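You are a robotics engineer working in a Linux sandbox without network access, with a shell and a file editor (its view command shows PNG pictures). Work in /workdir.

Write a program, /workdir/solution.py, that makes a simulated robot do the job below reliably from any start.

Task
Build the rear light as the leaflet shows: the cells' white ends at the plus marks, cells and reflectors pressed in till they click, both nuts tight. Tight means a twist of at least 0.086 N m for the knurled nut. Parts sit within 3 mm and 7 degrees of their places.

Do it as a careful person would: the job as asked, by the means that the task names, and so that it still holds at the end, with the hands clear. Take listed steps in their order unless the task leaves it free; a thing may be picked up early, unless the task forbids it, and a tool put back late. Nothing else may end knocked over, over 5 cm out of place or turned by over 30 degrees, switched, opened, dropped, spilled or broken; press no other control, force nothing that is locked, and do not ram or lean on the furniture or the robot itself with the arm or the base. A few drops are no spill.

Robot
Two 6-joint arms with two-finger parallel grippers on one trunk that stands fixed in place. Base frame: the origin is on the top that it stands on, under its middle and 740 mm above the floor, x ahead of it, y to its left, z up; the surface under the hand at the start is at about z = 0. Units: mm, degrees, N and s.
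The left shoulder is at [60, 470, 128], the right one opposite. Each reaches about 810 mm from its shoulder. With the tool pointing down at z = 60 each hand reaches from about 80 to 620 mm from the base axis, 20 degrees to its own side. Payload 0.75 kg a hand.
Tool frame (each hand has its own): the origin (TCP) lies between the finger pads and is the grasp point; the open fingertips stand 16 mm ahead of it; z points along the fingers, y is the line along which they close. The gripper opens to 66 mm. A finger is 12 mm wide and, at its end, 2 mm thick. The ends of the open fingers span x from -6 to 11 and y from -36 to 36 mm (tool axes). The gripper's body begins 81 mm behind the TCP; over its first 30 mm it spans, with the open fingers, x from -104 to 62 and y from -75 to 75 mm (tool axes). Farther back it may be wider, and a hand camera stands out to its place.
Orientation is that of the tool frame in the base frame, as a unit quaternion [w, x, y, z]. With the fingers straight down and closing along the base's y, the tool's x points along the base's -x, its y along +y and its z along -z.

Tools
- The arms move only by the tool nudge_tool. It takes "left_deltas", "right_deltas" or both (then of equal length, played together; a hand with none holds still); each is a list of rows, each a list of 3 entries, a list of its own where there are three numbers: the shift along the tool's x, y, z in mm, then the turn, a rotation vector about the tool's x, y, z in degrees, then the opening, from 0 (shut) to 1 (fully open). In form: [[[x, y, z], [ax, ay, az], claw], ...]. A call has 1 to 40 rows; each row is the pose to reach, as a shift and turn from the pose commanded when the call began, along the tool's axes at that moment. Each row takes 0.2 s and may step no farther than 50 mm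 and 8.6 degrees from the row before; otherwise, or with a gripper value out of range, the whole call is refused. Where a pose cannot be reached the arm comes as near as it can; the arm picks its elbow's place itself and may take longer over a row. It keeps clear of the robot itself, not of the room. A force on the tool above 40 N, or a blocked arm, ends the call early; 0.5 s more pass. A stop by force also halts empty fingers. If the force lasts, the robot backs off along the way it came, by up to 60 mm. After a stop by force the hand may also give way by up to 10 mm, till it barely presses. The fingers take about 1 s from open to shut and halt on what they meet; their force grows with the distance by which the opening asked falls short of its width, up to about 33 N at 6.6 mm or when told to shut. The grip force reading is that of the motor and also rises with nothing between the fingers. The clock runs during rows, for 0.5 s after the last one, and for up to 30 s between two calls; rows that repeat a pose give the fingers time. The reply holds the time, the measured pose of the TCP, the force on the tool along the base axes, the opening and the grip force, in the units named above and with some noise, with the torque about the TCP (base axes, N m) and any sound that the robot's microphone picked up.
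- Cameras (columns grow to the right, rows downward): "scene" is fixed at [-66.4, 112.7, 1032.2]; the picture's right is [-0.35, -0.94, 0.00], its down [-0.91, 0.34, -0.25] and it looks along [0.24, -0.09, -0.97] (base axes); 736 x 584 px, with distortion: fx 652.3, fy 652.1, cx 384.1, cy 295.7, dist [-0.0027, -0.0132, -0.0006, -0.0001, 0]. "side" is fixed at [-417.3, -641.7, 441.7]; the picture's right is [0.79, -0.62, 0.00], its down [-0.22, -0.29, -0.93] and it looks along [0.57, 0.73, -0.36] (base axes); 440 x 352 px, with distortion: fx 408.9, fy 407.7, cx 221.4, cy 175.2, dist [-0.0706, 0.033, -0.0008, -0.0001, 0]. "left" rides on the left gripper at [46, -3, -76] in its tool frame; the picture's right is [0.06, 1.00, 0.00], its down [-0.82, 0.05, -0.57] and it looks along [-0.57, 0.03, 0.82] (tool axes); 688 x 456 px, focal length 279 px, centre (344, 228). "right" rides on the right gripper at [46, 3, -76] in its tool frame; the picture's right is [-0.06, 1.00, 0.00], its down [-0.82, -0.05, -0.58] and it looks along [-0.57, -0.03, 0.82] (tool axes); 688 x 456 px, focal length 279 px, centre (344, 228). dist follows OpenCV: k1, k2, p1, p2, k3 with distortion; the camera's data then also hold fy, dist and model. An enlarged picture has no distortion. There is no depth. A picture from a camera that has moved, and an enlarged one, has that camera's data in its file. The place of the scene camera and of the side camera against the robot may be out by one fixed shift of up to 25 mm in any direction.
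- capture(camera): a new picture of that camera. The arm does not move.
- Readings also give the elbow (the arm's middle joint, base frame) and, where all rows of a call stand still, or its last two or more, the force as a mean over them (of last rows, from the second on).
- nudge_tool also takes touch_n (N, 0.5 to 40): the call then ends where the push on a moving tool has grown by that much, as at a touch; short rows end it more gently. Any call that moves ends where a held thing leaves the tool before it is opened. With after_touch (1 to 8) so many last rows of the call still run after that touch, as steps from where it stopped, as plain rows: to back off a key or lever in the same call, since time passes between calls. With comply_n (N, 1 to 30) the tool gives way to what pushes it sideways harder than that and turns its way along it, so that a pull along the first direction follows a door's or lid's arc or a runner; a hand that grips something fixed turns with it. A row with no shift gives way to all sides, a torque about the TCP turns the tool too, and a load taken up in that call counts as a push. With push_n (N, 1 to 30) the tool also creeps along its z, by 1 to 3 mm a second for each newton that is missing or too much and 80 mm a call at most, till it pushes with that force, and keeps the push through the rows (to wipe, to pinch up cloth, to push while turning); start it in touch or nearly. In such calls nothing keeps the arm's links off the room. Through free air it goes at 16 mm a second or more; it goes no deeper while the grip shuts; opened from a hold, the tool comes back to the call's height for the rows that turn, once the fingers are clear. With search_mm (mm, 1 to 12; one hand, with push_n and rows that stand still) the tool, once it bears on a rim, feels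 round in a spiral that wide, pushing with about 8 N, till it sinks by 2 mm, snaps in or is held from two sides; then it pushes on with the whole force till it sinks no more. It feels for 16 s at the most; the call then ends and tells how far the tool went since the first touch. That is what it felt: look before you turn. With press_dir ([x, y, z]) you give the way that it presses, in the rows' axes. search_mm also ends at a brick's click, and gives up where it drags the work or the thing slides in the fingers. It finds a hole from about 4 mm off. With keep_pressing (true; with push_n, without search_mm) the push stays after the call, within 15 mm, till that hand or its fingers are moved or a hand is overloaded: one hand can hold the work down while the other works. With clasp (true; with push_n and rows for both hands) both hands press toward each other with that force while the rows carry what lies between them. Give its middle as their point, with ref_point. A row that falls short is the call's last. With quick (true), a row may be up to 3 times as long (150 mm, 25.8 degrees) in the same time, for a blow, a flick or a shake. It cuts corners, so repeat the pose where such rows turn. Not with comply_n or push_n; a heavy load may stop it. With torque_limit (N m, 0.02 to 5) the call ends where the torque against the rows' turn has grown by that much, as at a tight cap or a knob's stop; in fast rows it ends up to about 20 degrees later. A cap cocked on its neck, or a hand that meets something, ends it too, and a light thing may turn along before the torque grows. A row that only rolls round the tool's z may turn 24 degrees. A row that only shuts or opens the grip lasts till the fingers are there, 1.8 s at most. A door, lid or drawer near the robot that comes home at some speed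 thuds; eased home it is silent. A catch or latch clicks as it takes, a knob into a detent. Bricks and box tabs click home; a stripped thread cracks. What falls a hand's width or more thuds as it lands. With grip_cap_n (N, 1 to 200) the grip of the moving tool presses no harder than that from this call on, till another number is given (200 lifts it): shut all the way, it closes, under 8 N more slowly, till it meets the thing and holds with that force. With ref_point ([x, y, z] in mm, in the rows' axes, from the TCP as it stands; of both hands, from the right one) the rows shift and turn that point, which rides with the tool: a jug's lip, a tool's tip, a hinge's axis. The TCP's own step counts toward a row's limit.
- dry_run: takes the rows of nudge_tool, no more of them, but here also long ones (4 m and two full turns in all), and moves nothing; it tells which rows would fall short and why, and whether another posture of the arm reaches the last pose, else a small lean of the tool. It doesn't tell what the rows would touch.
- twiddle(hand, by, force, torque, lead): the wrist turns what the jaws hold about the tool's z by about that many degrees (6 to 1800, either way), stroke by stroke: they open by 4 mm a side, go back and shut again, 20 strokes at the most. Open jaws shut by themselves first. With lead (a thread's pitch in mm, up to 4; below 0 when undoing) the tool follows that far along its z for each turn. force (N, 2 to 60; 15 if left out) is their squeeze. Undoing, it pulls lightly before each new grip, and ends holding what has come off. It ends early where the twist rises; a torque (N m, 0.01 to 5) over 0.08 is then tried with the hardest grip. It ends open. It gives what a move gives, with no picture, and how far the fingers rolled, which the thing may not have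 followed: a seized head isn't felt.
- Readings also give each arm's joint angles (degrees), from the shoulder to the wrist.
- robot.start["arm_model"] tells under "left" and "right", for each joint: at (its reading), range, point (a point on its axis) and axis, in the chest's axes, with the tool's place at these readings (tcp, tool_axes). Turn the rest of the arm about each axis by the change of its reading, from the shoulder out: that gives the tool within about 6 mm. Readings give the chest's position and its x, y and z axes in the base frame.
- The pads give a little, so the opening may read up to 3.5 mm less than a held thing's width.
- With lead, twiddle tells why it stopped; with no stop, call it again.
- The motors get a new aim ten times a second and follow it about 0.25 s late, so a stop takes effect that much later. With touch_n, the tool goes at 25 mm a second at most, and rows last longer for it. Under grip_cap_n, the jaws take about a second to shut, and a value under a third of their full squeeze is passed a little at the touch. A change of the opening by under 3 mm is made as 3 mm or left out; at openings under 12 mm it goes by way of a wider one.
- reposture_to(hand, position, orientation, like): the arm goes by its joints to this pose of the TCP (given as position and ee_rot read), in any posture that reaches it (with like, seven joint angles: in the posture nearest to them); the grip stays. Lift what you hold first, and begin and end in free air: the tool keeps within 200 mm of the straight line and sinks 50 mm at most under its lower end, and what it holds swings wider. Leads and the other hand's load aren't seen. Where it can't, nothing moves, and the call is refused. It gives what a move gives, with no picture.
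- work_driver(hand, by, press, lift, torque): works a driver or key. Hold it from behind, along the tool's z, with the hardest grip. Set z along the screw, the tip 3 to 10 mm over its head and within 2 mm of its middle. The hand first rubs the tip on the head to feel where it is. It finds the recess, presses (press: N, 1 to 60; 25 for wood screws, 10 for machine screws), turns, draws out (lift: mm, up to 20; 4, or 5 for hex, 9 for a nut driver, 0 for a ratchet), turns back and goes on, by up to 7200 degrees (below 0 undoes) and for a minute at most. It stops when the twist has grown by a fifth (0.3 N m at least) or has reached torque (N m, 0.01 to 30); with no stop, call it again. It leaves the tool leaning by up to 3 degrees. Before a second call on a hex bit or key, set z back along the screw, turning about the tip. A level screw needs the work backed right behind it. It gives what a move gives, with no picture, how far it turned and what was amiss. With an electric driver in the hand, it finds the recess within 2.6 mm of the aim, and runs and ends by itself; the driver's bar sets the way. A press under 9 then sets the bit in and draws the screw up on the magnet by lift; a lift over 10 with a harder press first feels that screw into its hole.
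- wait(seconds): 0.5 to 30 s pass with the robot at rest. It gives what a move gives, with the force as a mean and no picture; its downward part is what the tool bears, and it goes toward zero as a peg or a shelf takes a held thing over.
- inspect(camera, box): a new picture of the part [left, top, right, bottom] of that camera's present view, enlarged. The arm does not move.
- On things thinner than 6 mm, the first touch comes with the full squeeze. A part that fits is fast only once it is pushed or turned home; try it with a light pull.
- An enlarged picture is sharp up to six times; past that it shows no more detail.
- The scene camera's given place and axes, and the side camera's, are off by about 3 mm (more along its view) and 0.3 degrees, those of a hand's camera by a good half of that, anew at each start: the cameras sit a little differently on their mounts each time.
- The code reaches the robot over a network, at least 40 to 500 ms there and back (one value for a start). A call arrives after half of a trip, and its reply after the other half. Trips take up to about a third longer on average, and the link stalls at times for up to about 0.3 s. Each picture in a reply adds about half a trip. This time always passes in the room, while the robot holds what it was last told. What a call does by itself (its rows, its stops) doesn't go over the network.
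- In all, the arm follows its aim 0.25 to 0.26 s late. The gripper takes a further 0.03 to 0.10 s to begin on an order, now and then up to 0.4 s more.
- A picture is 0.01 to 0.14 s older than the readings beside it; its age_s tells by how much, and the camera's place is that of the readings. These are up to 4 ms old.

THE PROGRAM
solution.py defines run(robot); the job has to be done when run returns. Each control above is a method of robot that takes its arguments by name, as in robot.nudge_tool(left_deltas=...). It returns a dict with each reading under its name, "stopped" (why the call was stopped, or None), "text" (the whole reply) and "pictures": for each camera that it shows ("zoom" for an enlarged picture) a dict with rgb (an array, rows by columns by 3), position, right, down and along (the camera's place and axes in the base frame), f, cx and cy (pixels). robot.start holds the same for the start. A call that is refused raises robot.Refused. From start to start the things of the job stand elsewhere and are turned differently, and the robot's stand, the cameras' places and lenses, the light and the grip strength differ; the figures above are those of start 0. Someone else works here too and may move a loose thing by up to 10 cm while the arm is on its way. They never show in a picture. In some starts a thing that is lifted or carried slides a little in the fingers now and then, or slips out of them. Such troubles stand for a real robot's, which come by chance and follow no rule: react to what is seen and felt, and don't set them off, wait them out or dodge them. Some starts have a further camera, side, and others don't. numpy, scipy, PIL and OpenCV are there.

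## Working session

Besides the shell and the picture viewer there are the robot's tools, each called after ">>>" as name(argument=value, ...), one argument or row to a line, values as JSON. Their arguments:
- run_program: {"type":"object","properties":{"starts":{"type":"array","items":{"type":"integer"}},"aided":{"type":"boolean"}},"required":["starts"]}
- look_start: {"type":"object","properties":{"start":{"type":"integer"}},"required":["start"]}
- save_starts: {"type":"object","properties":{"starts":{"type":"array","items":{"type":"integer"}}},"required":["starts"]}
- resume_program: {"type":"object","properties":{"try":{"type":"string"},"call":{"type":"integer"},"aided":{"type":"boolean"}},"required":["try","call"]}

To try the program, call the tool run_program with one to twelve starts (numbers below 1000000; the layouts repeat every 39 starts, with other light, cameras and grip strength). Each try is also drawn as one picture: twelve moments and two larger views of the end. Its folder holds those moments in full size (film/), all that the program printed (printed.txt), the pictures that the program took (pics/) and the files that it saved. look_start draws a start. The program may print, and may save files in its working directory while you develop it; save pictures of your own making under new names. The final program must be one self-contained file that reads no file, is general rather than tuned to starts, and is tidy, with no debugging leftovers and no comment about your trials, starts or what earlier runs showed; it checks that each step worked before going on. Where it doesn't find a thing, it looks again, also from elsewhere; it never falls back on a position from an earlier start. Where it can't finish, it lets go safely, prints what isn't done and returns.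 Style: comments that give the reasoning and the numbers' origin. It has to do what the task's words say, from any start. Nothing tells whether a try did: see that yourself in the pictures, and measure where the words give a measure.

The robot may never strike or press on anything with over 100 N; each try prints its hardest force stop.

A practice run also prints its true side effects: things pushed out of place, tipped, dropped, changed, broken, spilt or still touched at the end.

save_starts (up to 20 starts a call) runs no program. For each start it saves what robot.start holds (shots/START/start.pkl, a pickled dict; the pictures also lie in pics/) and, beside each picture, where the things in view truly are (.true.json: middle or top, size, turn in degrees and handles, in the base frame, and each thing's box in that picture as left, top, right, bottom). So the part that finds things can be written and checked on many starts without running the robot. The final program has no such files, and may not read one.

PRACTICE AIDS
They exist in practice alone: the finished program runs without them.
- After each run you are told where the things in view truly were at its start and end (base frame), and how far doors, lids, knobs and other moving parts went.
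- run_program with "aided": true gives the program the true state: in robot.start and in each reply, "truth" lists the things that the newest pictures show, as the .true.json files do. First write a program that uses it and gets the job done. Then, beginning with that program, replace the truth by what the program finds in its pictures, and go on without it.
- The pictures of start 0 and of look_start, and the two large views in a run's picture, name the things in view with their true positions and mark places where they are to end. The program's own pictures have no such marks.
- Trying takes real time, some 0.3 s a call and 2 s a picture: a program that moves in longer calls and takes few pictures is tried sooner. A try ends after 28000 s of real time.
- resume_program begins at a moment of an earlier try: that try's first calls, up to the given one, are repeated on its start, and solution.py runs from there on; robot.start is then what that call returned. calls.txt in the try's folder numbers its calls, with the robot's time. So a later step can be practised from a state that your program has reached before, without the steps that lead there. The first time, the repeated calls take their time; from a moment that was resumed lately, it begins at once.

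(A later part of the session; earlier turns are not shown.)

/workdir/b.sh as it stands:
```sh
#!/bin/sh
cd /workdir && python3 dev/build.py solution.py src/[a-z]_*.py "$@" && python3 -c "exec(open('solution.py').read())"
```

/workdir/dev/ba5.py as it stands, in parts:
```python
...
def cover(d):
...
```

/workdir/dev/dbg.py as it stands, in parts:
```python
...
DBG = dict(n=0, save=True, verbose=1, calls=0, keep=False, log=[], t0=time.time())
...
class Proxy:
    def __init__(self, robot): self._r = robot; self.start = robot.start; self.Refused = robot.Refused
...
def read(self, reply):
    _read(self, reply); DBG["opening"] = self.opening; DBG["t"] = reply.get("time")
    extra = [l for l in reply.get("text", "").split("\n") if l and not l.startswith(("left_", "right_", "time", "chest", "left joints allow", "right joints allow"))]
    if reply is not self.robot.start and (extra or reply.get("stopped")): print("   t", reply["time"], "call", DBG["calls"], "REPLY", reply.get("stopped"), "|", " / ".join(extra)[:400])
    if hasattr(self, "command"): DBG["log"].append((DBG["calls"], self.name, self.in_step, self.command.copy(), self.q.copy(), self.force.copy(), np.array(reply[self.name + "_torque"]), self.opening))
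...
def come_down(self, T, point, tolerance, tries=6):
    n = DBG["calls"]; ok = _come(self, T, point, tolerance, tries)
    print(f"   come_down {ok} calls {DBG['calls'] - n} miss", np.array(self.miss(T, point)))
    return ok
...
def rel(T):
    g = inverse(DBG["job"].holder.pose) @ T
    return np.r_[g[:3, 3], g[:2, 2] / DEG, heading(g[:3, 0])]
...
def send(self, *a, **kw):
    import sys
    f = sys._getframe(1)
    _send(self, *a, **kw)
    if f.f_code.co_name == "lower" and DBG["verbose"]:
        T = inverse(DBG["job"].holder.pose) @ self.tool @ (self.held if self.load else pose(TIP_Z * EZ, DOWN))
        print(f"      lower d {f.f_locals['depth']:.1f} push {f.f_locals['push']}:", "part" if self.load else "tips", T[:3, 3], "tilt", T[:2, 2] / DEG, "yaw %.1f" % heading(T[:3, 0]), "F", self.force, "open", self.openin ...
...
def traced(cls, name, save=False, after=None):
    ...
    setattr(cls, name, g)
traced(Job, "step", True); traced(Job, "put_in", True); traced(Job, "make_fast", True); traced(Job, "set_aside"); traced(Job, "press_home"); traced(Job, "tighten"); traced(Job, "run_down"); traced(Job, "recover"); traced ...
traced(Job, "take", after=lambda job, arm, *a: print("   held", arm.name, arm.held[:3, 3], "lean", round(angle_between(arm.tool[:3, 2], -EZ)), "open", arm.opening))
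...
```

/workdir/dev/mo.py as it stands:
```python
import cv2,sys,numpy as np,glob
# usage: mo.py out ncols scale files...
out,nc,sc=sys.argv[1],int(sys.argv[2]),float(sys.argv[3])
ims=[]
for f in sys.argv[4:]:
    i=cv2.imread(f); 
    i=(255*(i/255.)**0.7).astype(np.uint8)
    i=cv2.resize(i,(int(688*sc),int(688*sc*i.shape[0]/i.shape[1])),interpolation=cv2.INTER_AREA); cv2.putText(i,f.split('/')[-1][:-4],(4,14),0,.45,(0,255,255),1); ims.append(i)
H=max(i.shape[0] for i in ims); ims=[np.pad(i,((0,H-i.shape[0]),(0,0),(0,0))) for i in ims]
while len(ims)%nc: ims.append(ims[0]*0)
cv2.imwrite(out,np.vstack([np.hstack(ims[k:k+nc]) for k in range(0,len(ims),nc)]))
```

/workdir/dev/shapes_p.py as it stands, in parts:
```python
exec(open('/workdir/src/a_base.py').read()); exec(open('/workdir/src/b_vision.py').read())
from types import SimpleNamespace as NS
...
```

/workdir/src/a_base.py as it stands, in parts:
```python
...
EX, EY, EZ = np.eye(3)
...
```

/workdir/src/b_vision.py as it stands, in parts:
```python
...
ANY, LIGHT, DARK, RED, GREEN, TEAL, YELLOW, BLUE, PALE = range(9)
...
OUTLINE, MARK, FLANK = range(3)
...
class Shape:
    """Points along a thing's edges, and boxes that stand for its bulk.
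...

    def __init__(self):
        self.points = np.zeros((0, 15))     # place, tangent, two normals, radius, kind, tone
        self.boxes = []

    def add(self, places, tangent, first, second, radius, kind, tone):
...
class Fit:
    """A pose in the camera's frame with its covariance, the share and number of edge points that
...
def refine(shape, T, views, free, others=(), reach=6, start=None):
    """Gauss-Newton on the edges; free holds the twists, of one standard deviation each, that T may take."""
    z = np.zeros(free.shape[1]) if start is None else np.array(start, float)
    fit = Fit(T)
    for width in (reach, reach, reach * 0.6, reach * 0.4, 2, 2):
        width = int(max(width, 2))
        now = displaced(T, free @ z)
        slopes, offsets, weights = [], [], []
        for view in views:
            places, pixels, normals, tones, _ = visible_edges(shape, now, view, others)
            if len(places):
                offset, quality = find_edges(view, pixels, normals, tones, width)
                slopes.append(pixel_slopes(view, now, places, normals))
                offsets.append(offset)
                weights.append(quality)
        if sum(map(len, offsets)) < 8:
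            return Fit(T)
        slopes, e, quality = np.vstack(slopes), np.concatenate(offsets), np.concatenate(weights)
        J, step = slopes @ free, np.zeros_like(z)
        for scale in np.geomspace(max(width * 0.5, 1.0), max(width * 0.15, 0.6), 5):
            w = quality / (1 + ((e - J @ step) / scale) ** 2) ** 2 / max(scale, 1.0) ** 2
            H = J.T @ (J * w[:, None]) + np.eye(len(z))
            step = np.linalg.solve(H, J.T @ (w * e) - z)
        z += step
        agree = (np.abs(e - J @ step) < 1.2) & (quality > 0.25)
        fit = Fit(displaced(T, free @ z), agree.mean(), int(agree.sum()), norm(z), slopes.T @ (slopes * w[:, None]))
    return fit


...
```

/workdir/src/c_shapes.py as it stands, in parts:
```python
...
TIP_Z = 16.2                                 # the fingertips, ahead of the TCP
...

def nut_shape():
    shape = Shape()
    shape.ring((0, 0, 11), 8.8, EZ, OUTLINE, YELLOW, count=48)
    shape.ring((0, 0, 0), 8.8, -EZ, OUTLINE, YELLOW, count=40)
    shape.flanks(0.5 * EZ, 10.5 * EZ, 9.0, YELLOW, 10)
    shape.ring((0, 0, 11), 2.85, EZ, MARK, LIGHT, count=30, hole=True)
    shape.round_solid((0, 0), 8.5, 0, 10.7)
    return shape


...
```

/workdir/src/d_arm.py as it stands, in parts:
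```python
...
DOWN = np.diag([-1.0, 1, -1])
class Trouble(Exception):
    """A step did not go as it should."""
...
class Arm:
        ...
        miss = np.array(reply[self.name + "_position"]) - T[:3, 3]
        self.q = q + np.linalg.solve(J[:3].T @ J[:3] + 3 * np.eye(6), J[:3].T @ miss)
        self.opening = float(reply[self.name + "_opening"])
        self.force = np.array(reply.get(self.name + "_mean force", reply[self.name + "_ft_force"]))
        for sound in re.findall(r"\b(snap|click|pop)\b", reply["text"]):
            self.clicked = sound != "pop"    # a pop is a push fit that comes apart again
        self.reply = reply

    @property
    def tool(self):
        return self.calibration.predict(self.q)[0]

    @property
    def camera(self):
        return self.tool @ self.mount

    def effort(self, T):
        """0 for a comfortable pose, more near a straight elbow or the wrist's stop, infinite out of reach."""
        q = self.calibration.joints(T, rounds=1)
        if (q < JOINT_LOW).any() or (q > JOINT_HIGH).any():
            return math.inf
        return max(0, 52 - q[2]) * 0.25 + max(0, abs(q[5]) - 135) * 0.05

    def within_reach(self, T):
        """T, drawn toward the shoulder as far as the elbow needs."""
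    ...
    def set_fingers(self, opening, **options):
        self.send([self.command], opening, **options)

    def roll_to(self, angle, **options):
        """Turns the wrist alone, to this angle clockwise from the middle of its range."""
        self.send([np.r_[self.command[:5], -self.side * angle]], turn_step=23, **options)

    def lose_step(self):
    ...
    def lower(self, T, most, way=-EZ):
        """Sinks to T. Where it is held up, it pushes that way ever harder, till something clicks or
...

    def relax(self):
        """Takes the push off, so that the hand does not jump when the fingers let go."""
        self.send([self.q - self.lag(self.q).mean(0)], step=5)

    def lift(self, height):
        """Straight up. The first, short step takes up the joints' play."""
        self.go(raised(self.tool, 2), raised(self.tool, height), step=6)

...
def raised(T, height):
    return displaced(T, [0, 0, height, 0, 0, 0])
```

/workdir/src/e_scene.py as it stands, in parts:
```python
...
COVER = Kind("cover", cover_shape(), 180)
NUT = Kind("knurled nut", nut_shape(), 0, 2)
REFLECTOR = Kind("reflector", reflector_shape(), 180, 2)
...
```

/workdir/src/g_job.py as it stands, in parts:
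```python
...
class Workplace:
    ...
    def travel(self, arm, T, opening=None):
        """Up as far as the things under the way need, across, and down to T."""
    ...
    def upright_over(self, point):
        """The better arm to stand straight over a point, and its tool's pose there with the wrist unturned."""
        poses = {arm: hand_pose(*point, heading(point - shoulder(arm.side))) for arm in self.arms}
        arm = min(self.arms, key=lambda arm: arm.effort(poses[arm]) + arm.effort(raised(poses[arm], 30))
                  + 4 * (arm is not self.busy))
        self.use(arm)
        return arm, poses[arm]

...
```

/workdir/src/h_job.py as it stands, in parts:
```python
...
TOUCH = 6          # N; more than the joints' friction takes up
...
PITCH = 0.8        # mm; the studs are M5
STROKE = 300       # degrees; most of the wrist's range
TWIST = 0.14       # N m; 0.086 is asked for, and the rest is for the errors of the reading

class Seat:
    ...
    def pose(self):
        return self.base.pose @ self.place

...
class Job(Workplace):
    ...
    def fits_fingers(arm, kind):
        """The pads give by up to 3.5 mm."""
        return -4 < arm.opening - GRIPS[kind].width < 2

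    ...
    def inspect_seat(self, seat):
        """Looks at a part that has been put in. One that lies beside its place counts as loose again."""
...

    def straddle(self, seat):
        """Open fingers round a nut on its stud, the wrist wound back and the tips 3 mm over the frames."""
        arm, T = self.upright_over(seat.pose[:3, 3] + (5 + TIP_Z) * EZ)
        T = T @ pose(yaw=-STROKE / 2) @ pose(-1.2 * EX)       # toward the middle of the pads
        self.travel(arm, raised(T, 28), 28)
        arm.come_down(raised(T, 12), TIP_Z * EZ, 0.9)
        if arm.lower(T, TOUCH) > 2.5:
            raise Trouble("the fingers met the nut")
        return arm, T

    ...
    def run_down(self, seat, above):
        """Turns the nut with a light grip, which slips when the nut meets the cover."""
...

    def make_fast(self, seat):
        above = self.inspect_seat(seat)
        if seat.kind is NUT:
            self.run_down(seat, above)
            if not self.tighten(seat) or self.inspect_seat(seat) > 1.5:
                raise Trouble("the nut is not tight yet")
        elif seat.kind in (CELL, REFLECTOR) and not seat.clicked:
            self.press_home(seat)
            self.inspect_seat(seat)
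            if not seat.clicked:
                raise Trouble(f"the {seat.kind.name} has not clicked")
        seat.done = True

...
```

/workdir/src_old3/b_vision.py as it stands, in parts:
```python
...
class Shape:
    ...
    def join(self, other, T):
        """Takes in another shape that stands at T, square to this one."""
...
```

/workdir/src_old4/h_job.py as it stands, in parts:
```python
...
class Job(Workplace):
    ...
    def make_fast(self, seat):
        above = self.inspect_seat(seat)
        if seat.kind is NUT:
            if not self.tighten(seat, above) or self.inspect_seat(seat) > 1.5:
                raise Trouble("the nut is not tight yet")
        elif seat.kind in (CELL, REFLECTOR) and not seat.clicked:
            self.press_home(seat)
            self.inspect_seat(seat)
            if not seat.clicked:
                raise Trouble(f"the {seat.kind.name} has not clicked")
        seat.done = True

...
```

```bash
cd /workdir && sed -i 's/"left joints allow", "right joints allow"/"left joints allow", "right joints allow", "stops so far"/' dev/dbg.py; grep -v "stops so far: 1$" runs/024_start1/printed.txt | cut -c1-170 | head -150
```

```text
== step  | call 442 t 560.7 real 311
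== make_fast knurled nut[218. -52.] | call 442 t 560.7 real 311
== inspect_seat knurled nut[218. -52.] | call 442 t 560.7 real 311
   [71] sight_holder holder share 0.79 n 92 strain 1.1 moved [ 0.02  0.14 -0.38  0.01  0.05 -0.05]
   [72] check_place nut share 0.59 n 56 strain 0.6 moved [-0.01  0.37 -0.1  -0.17  1.28  0.89]
   seat [  0.25 -59.95  61.1    0.49  -1.8   30.14] offset [1.08 4.1  1.86]
== run_down knurled nut[218. -52.] | call 445 t 562.3 real 313
   come_down True calls 7 miss [0.23 0.39 0.36]
      lower d 6.0 push 0: tips [ -1.44 -61.83  68.99] tilt [-0.32  0.13] yaw -140.3 F [1.3 2.  4.6] open 27.3
      lower d 6.0 push 0: tips [ -1.08 -61.57  63.21] tilt [-0.39  0.3 ] yaw -140.4 F [ 0.8 -0.1  3.3] open 27.3
      lower d 1.2 push 0: tips [ -0.96 -61.39  61.69] tilt [-0.39  0.32] yaw -140.4 F [ 0.1 -0.5  4.9] open 27.3
      stroke 0 angle 150.0 twist -0.009 open 16.9 miss [ 0.99 -1.21  2.11] Mz 0.0
      stroke 1 angle 150.0 twist 0.081 open 16.6 miss [ 1.71 -2.67  2.46] Mz 0.07
== tighten knurled nut[218. -52.] | call 467 t 602.4 real 337
   come_down True calls 3 miss [0.28 1.03 0.19]
      lower d 6.0 push 0: tips [ -0.92 -61.93  68.82] tilt [0.12 0.05] yaw -140.4 F [0.7 1.9 4.8] open 27.6
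      lower d 6.0 push 0: tips [ -0.92 -61.62  61.93] tilt [0.12 0.04] yaw -140.4 F [1.3 1.8 5.8] open 27.6
      angle -142.0 twist 0.009 open 16.4 Mz -0.02
      angle -134.0 twist 0.009 open 16.4 Mz -0.03
      angle -126.0 twist 0.027 open 16.4 Mz -0.02
      angle -118.0 twist -0.009 open 16.4 Mz -0.03
      angle -110.0 twist 0.099 open 16.4 Mz 0.08
      angle -107.0 twist 0.045 open 16.4 Mz -0.05
      angle -104.0 twist 0.009 open 16.4 Mz -0.05
      angle -96.0 twist -0.027 open 16.4 Mz -0.03
      angle -88.0 twist 0.045 open 16.4 Mz 0.07
      angle -85.0 twist 0.009 open 16.4 Mz 0.05
      angle -77.0 twist 0.009 open 16.4 Mz 0.0
      angle -69.0 twist -0.009 open 16.4 Mz 0.0
      angle -61.0 twist 0.081 open 16.4 Mz 0.08
      angle -58.0 twist 0.009 open 16.4 Mz 0.02
      angle -50.0 twist -0.027 open 16.4 Mz -0.05
      angle -42.0 twist 0.027 open 16.4 Mz 0.07
      angle -34.0 twist 0.063 open 16.4 Mz 0.08
      angle -31.0 twist -0.009 open 16.4 Mz -0.02
      angle -23.0 twist 0.045 open 16.4 Mz 0.03
      angle -20.0 twist -0.009 open 16.4 Mz 0.0
      angle -12.0 twist 0.027 open 16.4 Mz 0.06
      angle -4.0 twist 0.063 open 16.4 Mz 0.03
      angle -1.0 twist -0.027 open 16.4 Mz -0.02
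      angle 7.0 twist 0.027 open 16.4 Mz 0.06
      angle 15.0 twist -0.027 open 16.4 Mz 0.01
      angle 23.0 twist 0.027 open 16.4 Mz 0.01
      angle 31.0 twist 0.009 open 16.4 Mz 0.09
      angle 39.0 twist 0.063 open 16.4 Mz 0.05
      angle 42.0 twist 0.099 open 16.4 Mz 0.01
      angle 45.0 twist -0.045 open 16.4 Mz 0.02
      angle 53.0 twist 0.027 open 16.4 Mz 0.06
      angle 61.0 twist -0.009 open 16.4 Mz -0.05
      angle 69.0 twist 0.009 open 16.4 Mz -0.03
      angle 77.0 twist -0.045 open 16.4 Mz 0.0
      angle 85.0 twist 0.027 open 16.4 Mz 0.04
      angle 93.0 twist 0.045 open 16.1 Mz 0.06
      angle 96.0 twist 0.027 open 16.1 Mz 0.01
      angle 104.0 twist 0.081 open 16.1 Mz 0.06
      angle 107.0 twist -0.009 open 16.1 Mz -0.05
      angle 115.0 twist 0.081 open 16.1 Mz 0.08
      angle 118.0 twist 0.045 open 16.1 Mz -0.03
      angle 121.0 twist 0.009 open 16.1 Mz -0.01
      angle 129.0 twist 0.045 open 16.1 Mz 0.06
      angle 132.0 twist 0.009 open 16.1 Mz -0.01
      angle 140.0 twist -0.009 open 16.1 Mz -0.03
      angle 148.0 twist 0.027 open 16.1 Mz -0.03
      angle 156.0 twist 0.009 open 16.1 Mz -0.03
the nut is not tight yet; trying again
== recover  | call 526 t 680.1 real 397
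== step  | call 529 t 684.1 real 399
== make_fast knurled nut[218. -52.] | call 529 t 684.1 real 399
== inspect_seat knurled nut[218. -52.] | call 529 t 684.1 real 399
   [73] sight_holder holder share 0.74 n 95 strain 0.5 moved [-0.11  0.14 -0.14  0.02 -0.   -0.03]
   [74] check_place nut share 0.62 n 59 strain 1.1 moved [-0.23  0.2   1.72 -0.83 -0.32 -0.25]
   seat [ -0.03 -61.08  59.69   0.86  -0.96  30.16] offset [0.08 2.69 1.29]
== run_down knurled nut[218. -52.] | call 532 t 685.1 real 400
   come_down True calls 3 miss [ 0.73 -0.02  0.15]
      lower d 6.0 push 0: tips [ -1.42 -60.9   68.08] tilt [0.13 0.  ] yaw -140.3 F [0.4 2.2 5.1] open 28.1
      lower d 6.0 push 0: tips [ -1.53 -61.08  61.8 ] tilt [0.15 0.04] yaw -140.3 F [0.7 2.3 4.5] open 28.1
      stroke 0 angle 150.0 twist 0.045 open 16.9 miss [ 2.35 -1.65  1.98] Mz 0.02
      stroke 1 angle -75.0 twist 0.009 open 16.9 miss [ 1.15 -2.87  2.1 ] Mz -0.01
      stroke 1 angle 0.0 twist -0.027 open 16.6 miss [ 0.8  -3.06  1.79] Mz -0.06
      stroke 1 angle 75.0 twist 0.027 open 16.6 miss [ 1.14 -3.26  1.85] Mz 0.05
      stroke 1 angle 150.0 twist -0.009 open 16.6 miss [ 2.04 -2.93  1.7 ] Mz -0.01
   t 728.1 call 553 REPLY stopped in row 14 (right hand): the arm was blocked (hand on something outside); the commanded pose is now the measured one | stops so far: 1 / 
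stopped in row 14 (right hand): the arm was blocked (hand on something outside); the commanded pose is now the measured one; trying again
== recover  | call 553 t 728.1 real 431
== step  | call 556 t 731.9 real 433
== make_fast knurled nut[218. -52.] | call 556 t 731.9 real 433
== inspect_seat knurled nut[218. -52.] | call 556 t 731.9 real 433
   [75] sight_holder holder share 0.65 n 82 strain 0.9 moved [-0.09  0.34  0.2   0.04  0.03 -0.04]
   [76] check_place nut share 0.52 n 49 strain 0.6 moved [-0.28 -0.24  0.6   1.12  0.37  0.3 ]
   [77] check_place nut share 0.51 n 48 strain 0.2 moved [-0.27 -0.32  0.76  1.55  0.46  0.38]
the knurled nut does not lie in its place; trying again
== recover  | call 560 t 733.5 real 435
== step  | call 563 t 738.1 real 438
== take knurled nut[218. -52.] | call 565 t 738.1 real 439
   [78] measure nut share 0.94 n 88 strain 0.2 moved [ 0.41 -0.15 -0.03 -0.02 -0.   -0.  ]
   [79] measure nut share 0.47 n 44 strain 0.4 moved [ 0.19 -0.    0.39 -0.02 -0.02 -0.01]
the knurled nut is not where it was seen; trying again
== recover  | call 570 t 756.6 real 449
== step  | call 573 t 761.2 real 451
== survey  | call 573 t 761.2 real 451
    [('holder', [218.0, 9.0, 0.0], 1.0), ('leaflet', [441.0, -9.0, 0.0], 0.82), ('tray', [280.0, 228.0, 0.0], 0.88), ('diode bo', [218.0, 8.0, 30.0], 0.82), ('mirror c', 
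== take knurled nut[  76. -170.] | call 587 t 768.9 real 467
   [80] measure nut share 0.95 n 89 strain 0.4 moved [ 0.68 -0.79 -0.29 -0.03  0.01  0.01]
   [81] measure nut share 0.95 n 89 strain 0.3 moved [0.29 0.18 0.25 0.1  0.01 0.01]
   come_down True calls 7 miss [0.54 0.53 0.13]
      lower d 6.0 push 0: tips [-139.85 -178.41    9.64] tilt [0.11 0.01] yaw 0.4 F [1.  1.6 4.6] open 28.1
      lower d 6.0 push 0: tips [-140.09 -179.17    4.15] tilt [0.09 0.06] yaw 0.3 F [0.5 1.7 4.6] open 28.1
      lower d 1.1 push 0: tips [-140.05 -178.96    3.22] tilt [0.09 0.06] yaw 0.3 F [-0.3  1.9  4.8] open 28.1
   [82] check_hand nut share 0.49 n 29 strain 0.4 moved [-0.01 -0.01 -0.59  1.06 -0.01 -0.  ]
   [83] check_hand nut share 0.53 n 31 strain 0.1 moved [0.03 0.05 0.11 0.27 0.19 0.13]
   held right [ 1.39  0.02 19.05] lean 0 open 16.6
== put_in right knurled nut[218. -52.] | call 607 t 801.6 real 482
   [84] check_hand nut share 0.41 n 24 strain 0.3 moved [ 0.01 -0.06 -0.45  0.79 -0.06 -0.05]
   [85] check_hand nut share 0.47 n 28 strain 0.3 moved [ 0.02  0.29 -1.18 -0.63  0.01  0.  ]
the knurled nut is not to be made out between the fingers; trying again
== recover  | call 611 t 807.2 real 488
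== step  | call 614 t 811.9 real 492
== put_in right knurled nut[218. -52.] | call 614 t 811.9 real 492
   [86] check_hand nut share 0.42 n 25 strain 0.3 moved [-0.   -0.05 -0.44  0.75 -0.09 -0.06]
   [87] check_hand nut share 0.51 n 30 strain 0.3 moved [ 0.11 -0.02 -1.13  1.1   0.3   0.21]
   [88] sight_holder holder share 0.62 n 77 strain 0.5 moved [ 0.07  0.07 -0.13 -0.03  0.05 -0.02]
   come_down True calls 20 miss [0.38 0.51 0.04]
   [89] check_hand nut share 0.68 n 41 strain 0.8 moved [-0.12  0.03  0.95  0.52  0.04  0.03]
   come_down True calls 5 miss [0.25 0.28 0.08]
   [90] check_hand nut share 0.72 n 43 strain 0.1 moved [ 0.02  0.01  0.17 -0.09 -0.01 -0.01]
   come_down True calls 11 miss [0.34 0.84 0.11]
   [91] check_hand nut share 0.73 n 44 strain 0.1 moved [-0.02  0.   -0.09  0.05 -0.1  -0.08]
      lower d 6.0 push 0: part [  0.54 -57.69  68.13] tilt [-0.36 -0.88] yaw 165.1 F [-1.7  0.   6.9] open 16.6
      lower d 0.0 push 3: part [  0.23 -58.33  68.08] tilt [-0.19 -0.44] yaw 165.1 F [ -3.5 -10.    0.3] open 16.6
      lower d 0.0 push 6: part [  0.25 -58.34  68.1 ] tilt [-0.55 -0.31] yaw 165.3 F [-2.  -6.7  3. ] open 16.6
the knurled nut does not go in; trying again
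== recover  | call 659 t 861.9 real 537
== step  | call 662 t 866.7 real 541
== put_in right knurled nut[218. -52.] | call 662 t 866.7 real 541
   [92] check_hand nut share 0.75 n 45 strain 0.3 moved [-0.    0.14 -0.4  -0.35  0.09  0.07]
   [93] sight_holder holder share 0.86 n 108 strain 0.6 moved [-0.1   0.13  0.16  0.01  0.03 -0.01]
   come_down True calls 4 miss [0.49 1.6  0.23]
   [94] check_hand nut share 0.75 n 45 strain 0.2 moved [-0.01 -0.13  0.18  0.65 -0.01 -0.01]
   come_down True calls 4 miss [0.16 0.09 0.14]
   [95] check_hand nut share 0.75 n 45 strain 0.1 moved [-0.01 -0.02 -0.04  0.18 -0.04 -0.03]
      lower d 6.0 push 0: part [  0.03 -60.68  67.1 ] tilt [-0.16 -0.07] yaw 164.8 F [ 0.5  0.5 13.1] open 16.6
      lower d 0.0 push 3: part [  0.03 -60.68  67.1 ] tilt [-0.16 -0.07] yaw 164.8 F [-0.2 -1.3  6.8] open 16.6
      lower d 0.0 push 6: part [ -0.07 -60.66  67.07] tilt [-0.21 -0.13] yaw 164.9 F [ 0.5  4.  13. ] open 16.6
the knurled nut does not go in; trying again
== recover  | call 678 t 880.4 real 558
== step  | call 681 t 885.1 real 563
== put_in right knurled nut[218. -52.] | call 681 t 885.1 real 564
   [96] check_hand nut share 0.75 n 44 strain 0.9 moved [ 0.    0.89 -1.03 -0.21  0.01  0.01]
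   [97] sight_holder holder share 0.85 n 110 strain 0.6 moved [ 0.18  0.15  0.15 -0.    0.04  0.02]
   come_down True calls 13 miss [0.38 0.83 0.3 ]
```

```bash
cd /workdir && python3 dev/mo.py dev/a.png 3 0.8 runs/024_start1/fit0{72,76,79,81,84,94}.jpg
```

```text
(no output)
```

View /workdir/dev/a.png

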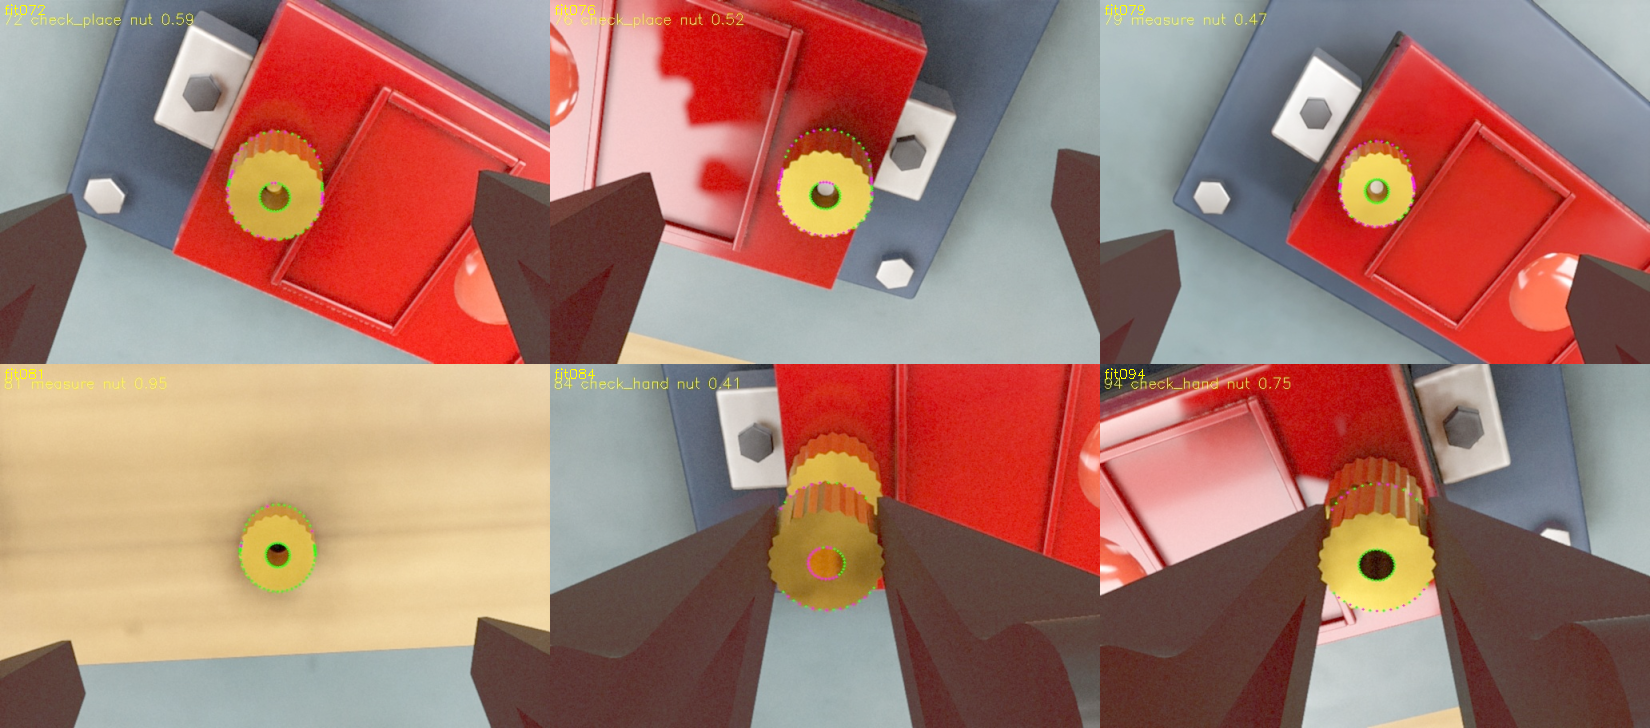

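```bash
cd /workdir && python3 - <<'E'
p='src/b_vision.py'; s=open(p).read()
s=s.replace('''    def __init__(self):
        self.points = np.zeros((0, 15))     # place, tangent, two normals, radius, kind, tone
        self.boxes = []
''','''    def __init__(self, rough=0.2):
        self.points = np.zeros((0, 15))     # place, tangent, two normals, radius, kind, tone
        self.boxes = []
        self.rough = rough                  # how far the true edges may stray from these
''')
s=s.replace('''    fit = Fit(T)
    for width in (reach, reach, reach * 0.6, reach * 0.4, 2, 2):
        width = int(max(width, 2))
''','''    fit, slack = Fit(T), max(1.2, shape.rough * views[0].f / max(T[2, 3], 50))      # in pixels
    for width in (reach, reach, reach * 0.6, reach * 0.4, 0, 0):
        width = int(max(width, slack + 1))
''')
s=s.replace("np.geomspace(max(width * 0.5, 1.0), max(width * 0.15, 0.6), 5)","np.geomspace(width * 0.5, max(width * 0.15, slack / 2), 5)")
s=s.replace("agree = (np.abs(e - J @ step) < 1.2)","agree = (np.abs(e - J @ step) < slack)")
open(p,'w').write(s)
p='src/c_shapes.py'; s=open(p).read()
s=s.replace('''def nut_shape():
    shape = Shape()
''','''def nut_shape(near=False):
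    """Its hole is dark but for the shine of a stud or a gripper near it."""
    shape = Shape(rough=0.45)                # the knurling
''').replace("2.85, EZ, MARK, LIGHT, count=30, hole=True)","2.85, EZ, MARK, ANY if near else LIGHT, count=30, hole=True)")
open(p,'w').write(s)
p='src/e_scene.py'; s=open(p).read()
s=s.replace('nut_shape(), 0, 2)','nut_shape(), 0, 2, near=nut_shape(True))')
open(p,'w').write(s)
E
cat > dev/x6.py <<'E'
DBG["resume"] = "/workdir/runs/023_start1/state0440.pkl"
def run(robot):
    robot = Proxy(robot); job = Job(robot)
    seat = next(s for s in job.seats[NUT] if s.part)
    above = job.inspect_seat(seat)
    arm, T = job.upright_over(seat.pose[:3, 3] + (above + 4.5 + TIP_Z) * EZ)
    T = T @ pose(yaw=-STROKE / 2) @ pose(-1.2 * EX)
    job.travel(arm, raised(T, 28), 28); arm.come_down(raised(T, 10), TIP_Z * EZ, 0.9); arm.lower(T, TOUCH)
    def show(tag):
        r = arm.reply
        print(tag, "roll %.1f" % (-arm.side * arm.q[5]), "twist %.3f" % arm.twist, "open", arm.opening, "Mz", r[arm.name + "_torque"][2], "tips", rel(arm.tool @ pose(TIP_Z * EZ, DOWN))[:3], "F", arm.force, "t", r["time"])
    def roll(angle, **kw):
        try: arm.send([np.r_[arm.command[:5], -arm.side * angle]], **kw); return False
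        except Trouble as t: print("   stop:", t); return True
    for stroke in range(10):
        arm.set_fingers(0, grip_cap_n=26); show("gripped")
        stopped = roll(150, turn_step=23, torque_limit=0.11); show(f"stroke {stroke}")
        if stopped:
            n = 0
            for k in range(3):
                a0 = -arm.side * arm.q[5]
                n += roll(a0 + 18, turn_step=3, torque_limit=0.11); show("   verify")
            if n == 3: break
        arm.set_fingers(28); arm.roll_to(-150); show("back")
    arm.set_fingers(0, grip_cap_n=200)
    for k in range(8):
        roll(-arm.side * arm.command[5] + 3, turn_step=3, hold=1); show("   creep")
    arm.relax(); arm.set_fingers(28); show("open"); arm.lift(25)
    job.inspect_seat(seat)
E
./b.sh dev/dbg.py dev/x6.py
```

```text
(no output)
```

>>> resume_program(
  try="023_start1",
  call=440,
)

```text
start 1: the program ran to its end; ended at 703 s after 77 calls; force stops 1, the hardest at 40 N; side effects: none; picture: runs/025_start1/film.png
truly, at the start (base frame, mm): diode board middle [103.0, 253.0, 7.0], turned 53.0 degrees; mirror cup middle [328.0, 351.0, 5.0], turned 179.0 degrees; light cover middle [293.0, -103.0, 11.0], turned -103.0 degrees; battery cell middle [369.0, 57.0, 7.0], turned -38.0 degrees; prism reflector middle [52.0, -264.0, 5.0], turned -22.0 degrees; knurled nut middle [69.0, -170.0, 6.0], turned 59.0 degrees; battery cell middle [101.0, 127.0, 7.0], turned 98.0 degrees; prism reflector middle [162.0, -319.0, 5.0], turned -176.0 degrees; knurled nut middle [126.0, -125.0, 6.0], turned -46.0 degrees; rear light leaflet middle [527.0, -7.0, 133.0], turned -90.0 degrees; lens wipe box middle [610.0, 375.0, 38.0], turned -94.0 degrees
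truly, at the end (base frame, mm): light cover middle [211.0, 9.0, 49.0], turned -90.0 degrees; prism reflector middle [52.0, -264.0, 5.0], turned -22.0 degrees; knurled nut middle [69.0, -170.0, 6.0], turned 59.0 degrees; prism reflector middle [162.0, -319.0, 5.0], turned -176.0 degrees; knurled nut middle [210.0, -51.0, 63.0], turned -14.0 degrees; rear light leaflet middle [527.0, -7.0, 133.0], turned -90.0 degrees; rusty sprocket middle [300.0, 920.0, 6.0], turned -80.0 degrees; scrap tray middle [165.0, 900.0, 15.0], turned -90.0 degrees; carrier clip box middle [610.0, 500.0, 55.0], turned -88.0 degrees
63.4
   t 666.6 call 492 REPLY stopped in row 13 (right hand): the torque grew by the amount asked; the commanded pose is now the measured one | stopped in row 13 (right hand): the torque grew by the amount asked; the commanded pose is now the measured one
   stop: stopped in row 13 (right hand): the torque grew by the amount asked; the commanded pose is now the measured one
stroke 8 roll 89.6 twist -0.045 open 0.0 Mz -0.03 tips [  2.69 -75.33  62.63] F [-2.3 -6.1 -1.9] t 666.6
   verify roll 106.7 twist 0.117 open 0.0 Mz 0.07 tips [  2.15 -76.26  62.81] F [ -5.3 -13.3  -2.6] t 668.8
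   verify roll 123.2 twist 0.225 open 0.0 Mz 0.2 tips [ -0.28 -77.72  62.97] F [-2.6 -2.2  7.6] t 671.4
   verify roll 140.0 twist 0.171 open 0.0 Mz 0.18 tips [ -3.22 -78.14  63.23] F [ -5.9 -12.    5.5] t 673.2
back roll -149.4 twist 0.063 open 27.6 Mz -0.07 tips [ 18.94 -77.32  65.92] F [ 4.  -3.3  1.5] t 677.9
gripped roll -150.0 twist -0.045 open 0.0 Mz -0.02 tips [  5.14 -72.96  65.43] F [1.55 0.68 2.36] t 679.3
stroke 9 roll 148.6 twist 0.207 open 0.0 Mz 0.15 tips [ -2.74 -78.02  65.39] F [ -5.3 -10.6  10.9] t 682.7
back roll -149.5 twist 0.045 open 27.6 Mz -0.05 tips [ 18.65 -77.48  65.69] F [ 4.5 -2.2  1.3] t 687.3
   creep roll -147.3 twist 0.009 open 0.0 Mz 0.07 tips [  4.91 -73.69  65.74] F [-0.5 -4.9 -0.2] t 689.5
   creep roll -144.5 twist 0.045 open 0.0 Mz -0.03 tips [  4.8  -73.68  65.64] F [-0.4  0.1  2.5] t 690.5
   creep roll -141.6 twist 0.063 open 0.0 Mz 0.02 tips [  4.91 -73.45  65.54] F [0.6 0.  2. ] t 691.5
   creep roll -138.5 twist 0.045 open 0.0 Mz 0.03 tips [  4.8  -73.63  65.44] F [-0.2  0.2  2.1] t 692.5
   creep roll -135.4 twist 0.027 open 0.0 Mz -0.02 tips [  4.8  -73.53  65.34] F [ 0.7 -0.7  2.3] t 693.4
   creep roll -132.4 twist 0.027 open 0.0 Mz 0.05 tips [  4.9  -73.49  65.14] F [0.4 0.  2.3] t 694.4
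   creep roll -129.3 twist 0.009 open 0.0 Mz 0.03 tips [  4.9  -73.38  65.01] F [-0.4  0.3  2.1] t 695.4
   creep roll -126.3 twist 0.009 open 0.0 Mz 0.02 tips [  4.87 -73.61  64.93] F [ 0.7 -0.1  2.2] t 696.4
open roll -126.5 twist -0.009 open 27.8 Mz 0.01 tips [ 15.26 -78.7   66.4 ] F [-1.57 -9.77 -0.21] t 698.4
== inspect_seat knurled nut[218. -52.] | call 513 t 700.4 real 80
   [73] sight_holder holder share 0.60 n 78 strain 0.8 moved [ 0.13  0.35 -0.02 -0.01  0.    0.01]
   [74] check_place nut share 0.63 n 59 strain 2.0 moved [ 0.73 -1.87  3.18  0.14  0.75  0.55]
   seat [ -0.1  -60.95  57.51   0.2   -1.22  30.14] offset [0.11 0.51 1.24]
```

```bash
cd /workdir && grep -v REPLY runs/025_start1/printed.txt | cut -c1-190 | head -75
```

```text
== inspect_seat knurled nut[218. -52.] | call 442 t 560.7 real 1
   [71] sight_holder holder share 0.79 n 92 strain 1.3 moved [ 0.05 -0.02 -0.56  0.02  0.07 -0.05]
   [72] check_place nut share 0.66 n 63 strain 0.7 moved [ 0.05  0.22 -0.26 -0.24  1.53  1.07]
   seat [  0.03 -59.99  61.15   0.56  -2.1   30.14] offset [1.01 4.15 2.17]
   come_down True calls 5 miss [0.34 0.08 0.27]
      lower d 6.0 push 0: tips [ -0.88 -62.22  70.15] tilt [-0.08 -0.02] yaw -140.6 F [0.6 1.3 4.9] open 27.3
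      lower d 4.5 push 0: tips [ -0.71 -61.88  66.35] tilt [-0.09 -0.04] yaw -140.7 F [1.1 1.9 3.5] open 27.3
      lower d 1.0 push 0: tips [ -1.16 -62.29  64.79] tilt [0.08 0.17] yaw -140.7 F [ 0.  -2.7  3.2] open 27.3
gripped roll -147.9 twist -0.025 open 16.4 Mz -0.04 tips [ -1.98 -61.95  63.9 ] F [-1.75 -3.91  2.61] t 580.6
stroke 0 roll 149.3 twist 0.081 open 16.4 Mz 0.08 tips [  0.79 -62.07  63.69] F [1.2 4.8 4.9] t 584.2
back roll -149.2 twist 0.099 open 28.3 Mz -0.04 tips [ -0.36 -62.46  62.52] F [-0.1 -0.5  2.2] t 588.6
gripped roll -149.7 twist 0.009 open 16.4 Mz 0.01 tips [ -1.2  -61.15  62.4 ] F [0.26 0.78 1.79] t 590.0
stroke 1 roll 149.6 twist 0.027 open 16.4 Mz 0.04 tips [  0.44 -61.74  62.  ] F [ 0.3  0.6 -0.5] t 594.2
back roll -149.4 twist 0.063 open 28.3 Mz -0.01 tips [ -0.67 -63.11  61.12] F [2.1 4.8 1.5] t 598.6
gripped roll -149.9 twist -0.027 open 16.4 Mz -0.02 tips [ -1.9  -61.97  61.28] F [0.89 3.78 1.6 ] t 600.0
stroke 2 roll 149.5 twist 0.045 open 16.4 Mz 0.07 tips [  0.73 -61.86  61.1 ] F [ 0.   0.5 -0.3] t 604.1
back roll -149.7 twist 0.009 open 28.3 Mz 0.01 tips [ -0.54 -63.4   60.75] F [1.1 1.8 0.5] t 608.5
gripped roll -150.1 twist -0.027 open 16.4 Mz -0.04 tips [ -2.12 -62.47  60.65] F [0.88 2.96 1.36] t 609.7
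stroke 3 roll 149.5 twist 0.045 open 16.4 Mz 0.0 tips [  0.65 -61.66  60.61] F [ 2.5  5.4 -0.5] t 613.3
back roll -149.7 twist 0.009 open 28.3 Mz 0.0 tips [ -0.56 -62.73  60.33] F [2.8 6.3 3.1] t 617.7
gripped roll -149.8 twist -0.009 open 16.4 Mz -0.03 tips [ -1.82 -61.83  60.22] F [1.41 5.54 2.49] t 618.9
stroke 4 roll 149.4 twist 0.063 open 16.4 Mz 0.03 tips [  0.9  -61.92  60.24] F [0.6 1.1 0.3] t 623.1
back roll -149.6 twist 0.027 open 28.3 Mz -0.02 tips [ -0.3  -63.15  59.75] F [1.4 0.  0. ] t 627.6
gripped roll -150.0 twist -0.045 open 16.4 Mz -0.02 tips [ -2.29 -62.35  59.76] F [-0.94 -2.67 -0.2 ] t 629.0
stroke 5 roll 149.5 twist 0.045 open 16.4 Mz 0.08 tips [  0.8  -62.1   60.33] F [2.3 4.1 3.9] t 633.2
back roll -149.7 twist 0.009 open 28.3 Mz 0.0 tips [ -0.58 -63.67  59.88] F [-0.7 -1.1 -0.2] t 638.1
gripped roll -149.8 twist -0.009 open 16.4 Mz -0.01 tips [ -1.87 -62.03  59.75] F [0.76 2.9  0.47] t 639.2
stroke 6 roll 149.3 twist 0.081 open 16.4 Mz 0.0 tips [  0.74 -61.33  59.82] F [1.6 3.8 0.1] t 643.5
back roll -149.6 twist 0.027 open 28.3 Mz 0.01 tips [ -0.66 -63.44  60.08] F [-1.2 -2.6 -1.5] t 647.9
gripped roll -149.8 twist -0.009 open 16.6 Mz 0.0 tips [ -1.82 -62.03  59.53] F [0.68 2.69 0.49] t 649.0
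   stop: stopped in row 8 (right hand): the torque grew by the amount asked; the commanded pose is now the measured one
stroke 7 roll 4.1 twist -0.045 open 15.1 Mz -0.12 tips [ -2.11 -65.62  59.64] F [-0.3  1.   3.4] t 652.7
   verify roll 21.3 twist 0.099 open 13.3 Mz -0.02 tips [ -4.86 -66.36  59.58] F [-3.5 -6.9  2.8] t 655.7
   stop: stopped in row 4 (right hand): the force on the tool passed its limit at 40 N (the readings are from after the stop); the commanded pose is now the measured one
   verify roll 27.6 twist -0.045 open 13.0 Mz 0.01 tips [ -5.71 -66.61  59.71] F [-1.  -4.3 -0.4] t 657.1
   stop: stopped in row 3 (right hand): the torque grew by the amount asked; the commanded pose is now the measured one
   verify roll 32.0 twist -0.045 open 13.0 Mz -0.07 tips [ -6.4  -66.18  59.52] F [-0.2 -2.7  0. ] t 658.5
back roll -147.2 twist 0.459 open 29.1 Mz -0.5 tips [ 19.62 -64.45  61.04] F [11.5  8.6 -9.4] t 661.6
gripped roll -150.0 twist -0.045 open 0.0 Mz -0.11 tips [ 11.75 -57.33  64.69] F [10.52 14.04 -6.57] t 663.4
   stop: stopped in row 13 (right hand): the torque grew by the amount asked; the commanded pose is now the measured one
stroke 8 roll 89.6 twist -0.045 open 0.0 Mz -0.03 tips [  2.69 -75.33  62.63] F [-2.3 -6.1 -1.9] t 666.6
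   verify roll 106.7 twist 0.117 open 0.0 Mz 0.07 tips [  2.15 -76.26  62.81] F [ -5.3 -13.3  -2.6] t 668.8
   verify roll 123.2 twist 0.225 open 0.0 Mz 0.2 tips [ -0.28 -77.72  62.97] F [-2.6 -2.2  7.6] t 671.4
   verify roll 140.0 twist 0.171 open 0.0 Mz 0.18 tips [ -3.22 -78.14  63.23] F [ -5.9 -12.    5.5] t 673.2
back roll -149.4 twist 0.063 open 27.6 Mz -0.07 tips [ 18.94 -77.32  65.92] F [ 4.  -3.3  1.5] t 677.9
gripped roll -150.0 twist -0.045 open 0.0 Mz -0.02 tips [  5.14 -72.96  65.43] F [1.55 0.68 2.36] t 679.3
stroke 9 roll 148.6 twist 0.207 open 0.0 Mz 0.15 tips [ -2.74 -78.02  65.39] F [ -5.3 -10.6  10.9] t 682.7
back roll -149.5 twist 0.045 open 27.6 Mz -0.05 tips [ 18.65 -77.48  65.69] F [ 4.5 -2.2  1.3] t 687.3
   creep roll -147.3 twist 0.009 open 0.0 Mz 0.07 tips [  4.91 -73.69  65.74] F [-0.5 -4.9 -0.2] t 689.5
   creep roll -144.5 twist 0.045 open 0.0 Mz -0.03 tips [  4.8  -73.68  65.64] F [-0.4  0.1  2.5] t 690.5
   creep roll -141.6 twist 0.063 open 0.0 Mz 0.02 tips [  4.91 -73.45  65.54] F [0.6 0.  2. ] t 691.5
   creep roll -138.5 twist 0.045 open 0.0 Mz 0.03 tips [  4.8  -73.63  65.44] F [-0.2  0.2  2.1] t 692.5
   creep roll -135.4 twist 0.027 open 0.0 Mz -0.02 tips [  4.8  -73.53  65.34] F [ 0.7 -0.7  2.3] t 693.4
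   creep roll -132.4 twist 0.027 open 0.0 Mz 0.05 tips [  4.9  -73.49  65.14] F [0.4 0.  2.3] t 694.4
   creep roll -129.3 twist 0.009 open 0.0 Mz 0.03 tips [  4.9  -73.38  65.01] F [-0.4  0.3  2.1] t 695.4
   creep roll -126.3 twist 0.009 open 0.0 Mz 0.02 tips [  4.87 -73.61  64.93] F [ 0.7 -0.1  2.2] t 696.4
open roll -126.5 twist -0.009 open 27.8 Mz 0.01 tips [ 15.26 -78.7   66.4 ] F [-1.57 -9.77 -0.21] t 698.4
== inspect_seat knurled nut[218. -52.] | call 513 t 700.4 real 80
   [73] sight_holder holder share 0.60 n 78 strain 0.8 moved [ 0.13  0.35 -0.02 -0.01  0.    0.01]
   [74] check_place nut share 0.63 n 59 strain 2.0 moved [ 0.73 -1.87  3.18  0.14  0.75  0.55]
   seat [ -0.1  -60.95  57.51   0.2   -1.22  30.14] offset [0.11 0.51 1.24]
```

```bash
cd /workdir && python3 - <<'E'
p='src/d_arm.py'; s=open(p).read()
a=s.index("    @property\n    def twist"); b=s.index("    def relax(self)")
s=s[:a]+s[b:]
s=s.replace('''    def roll_to(self, angle, **options):
        """Turns the wrist alone, to this angle clockwise from the middle of its range."""
        self.send([np.r_[self.command[:5], -self.side * angle]], turn_step=23, **options)
''','''    @property
    def roll(self):
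        """The wrist's angle, clockwise from the middle of its range."""
        return -self.side * self.q[5]

    def roll_to(self, angle, pace=23.0, **options):
        """Turns the wrist alone, by pace degrees a row."""
        self.send([np.r_[self.command[:5], -self.side * angle]], turn_step=pace, **options)
''')
open(p,'w').write(s)

p='src/h_job.py'; s=open(p).read()
s=s.replace("TWIST = 0.14       # N m; 0.086 is asked for, and the rest is for the errors of the reading","TWIST = 0.11       # N m; 0.086 is asked for, and the rest is for the errors of the reading")
a=s.index("    def straddle("); b=s.index("    def make_fast(")
s=s[:a]+'''    def screw(self, seat, above, pace):
        """Up to four strokes on a nut that stands so far above the cover. Gives the angle after which it
        withstood TWIST, or infinity if it did not.

        Once the nut bears, its twist grows by 0.015 N m a degree, and fingers that slip on it walk off it.
        As a stop comes 0.25 s late, the strokes that may end on the cover go at the slow pace.
        """
        # The tips stand 5 mm over the nut's foot, which keeps them over the frames as they go down with it.
        arm, T = self.upright_over(seat.pose[:3, 3] + (max(above, 0) + 5 + TIP_Z) * EZ)
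        T = T @ pose(yaw=-STROKE / 2) @ pose(-1.5 * EX)       # the nut toward the middle of the pads
        self.travel(arm, raised(T, 25), 28)
        arm.come_down(raised(T, 9), TIP_Z * EZ, 0.9)
        if arm.lower(T, TOUCH) > 2.5:
            raise Trouble("the fingers met the nut")
        turned = math.inf
        for stroke in range(4):
            if stroke:
                arm.roll_to(-STROKE / 2)
            arm.set_fingers(0, grip_cap_n=200)
            if not self.fits_fingers(arm, NUT):
                raise Trouble("the fingers did not shut on the nut")
            above -= PITCH * STROKE / 360
            try:
                arm.roll_to(STROKE / 2, 23 if above > 1.2 else pace, torque_limit=TWIST)
            except Trouble:
                if "torque grew" not in arm.reply["stopped"] or not self.fits_fingers(arm, NUT):
                    raise
                turned = stroke * STROKE + arm.roll + STROKE / 2
            print(f"      stroke {stroke} roll {arm.roll:.1f} open {arm.opening}", rel(arm.tool @ pose(TIP_Z * EZ, DOWN))[:3], "Mz", arm.reply[arm.name + "_torque"][2], arm.force)
            arm.set_fingers(28)
            if turned < math.inf:
                break
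        arm.lift(25)
        return turned

    def tighten(self, seat, above):
        """A nut is tight when it is seen to be down and withstands TWIST in a fresh grip."""
        pace = 4.0
        for _ in range(5):
            turned = self.screw(seat, above, pace)
            above = self.inspect_seat(seat)
            if turned < 30 and above < 1.5:
                return
            pace = 2.0 if turned < math.inf else 4.0
        raise Trouble("the nut does not come tight")

'''+s[b:]
s=s.replace('''            self.run_down(seat, above)
            if not self.tighten(seat) or self.inspect_seat(seat) > 1.5:
                raise Trouble("the nut is not tight yet")
''','''            self.tighten(seat, above)
''')
open(p,'w').write(s)
p='dev/dbg.py'; s=open(p).read()
s=s.replace('traced(Job, "run_down")','traced(Job, "screw", after=lambda job, r, *a: print("   turned", r))')
s=s.replace('''    if reply is not self.robot.start and (extra or reply.get("stopped")): print("   t", reply["time"], "call", DBG["calls"], "REPLY", reply.get("stopped"), "|", " / ".join(extra)[:400])''','''    if reply is not self.robot.start and (extra or reply.get("stopped")): print("   t", reply["time"], "call", DBG["calls"], "REPLY", " / ".join(extra)[:300] or reply.get("stopped"))''')
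open(p,'w').write(s)
E
./b.sh dev/dbg.py dev/res.py
```

```text
(no output)
```

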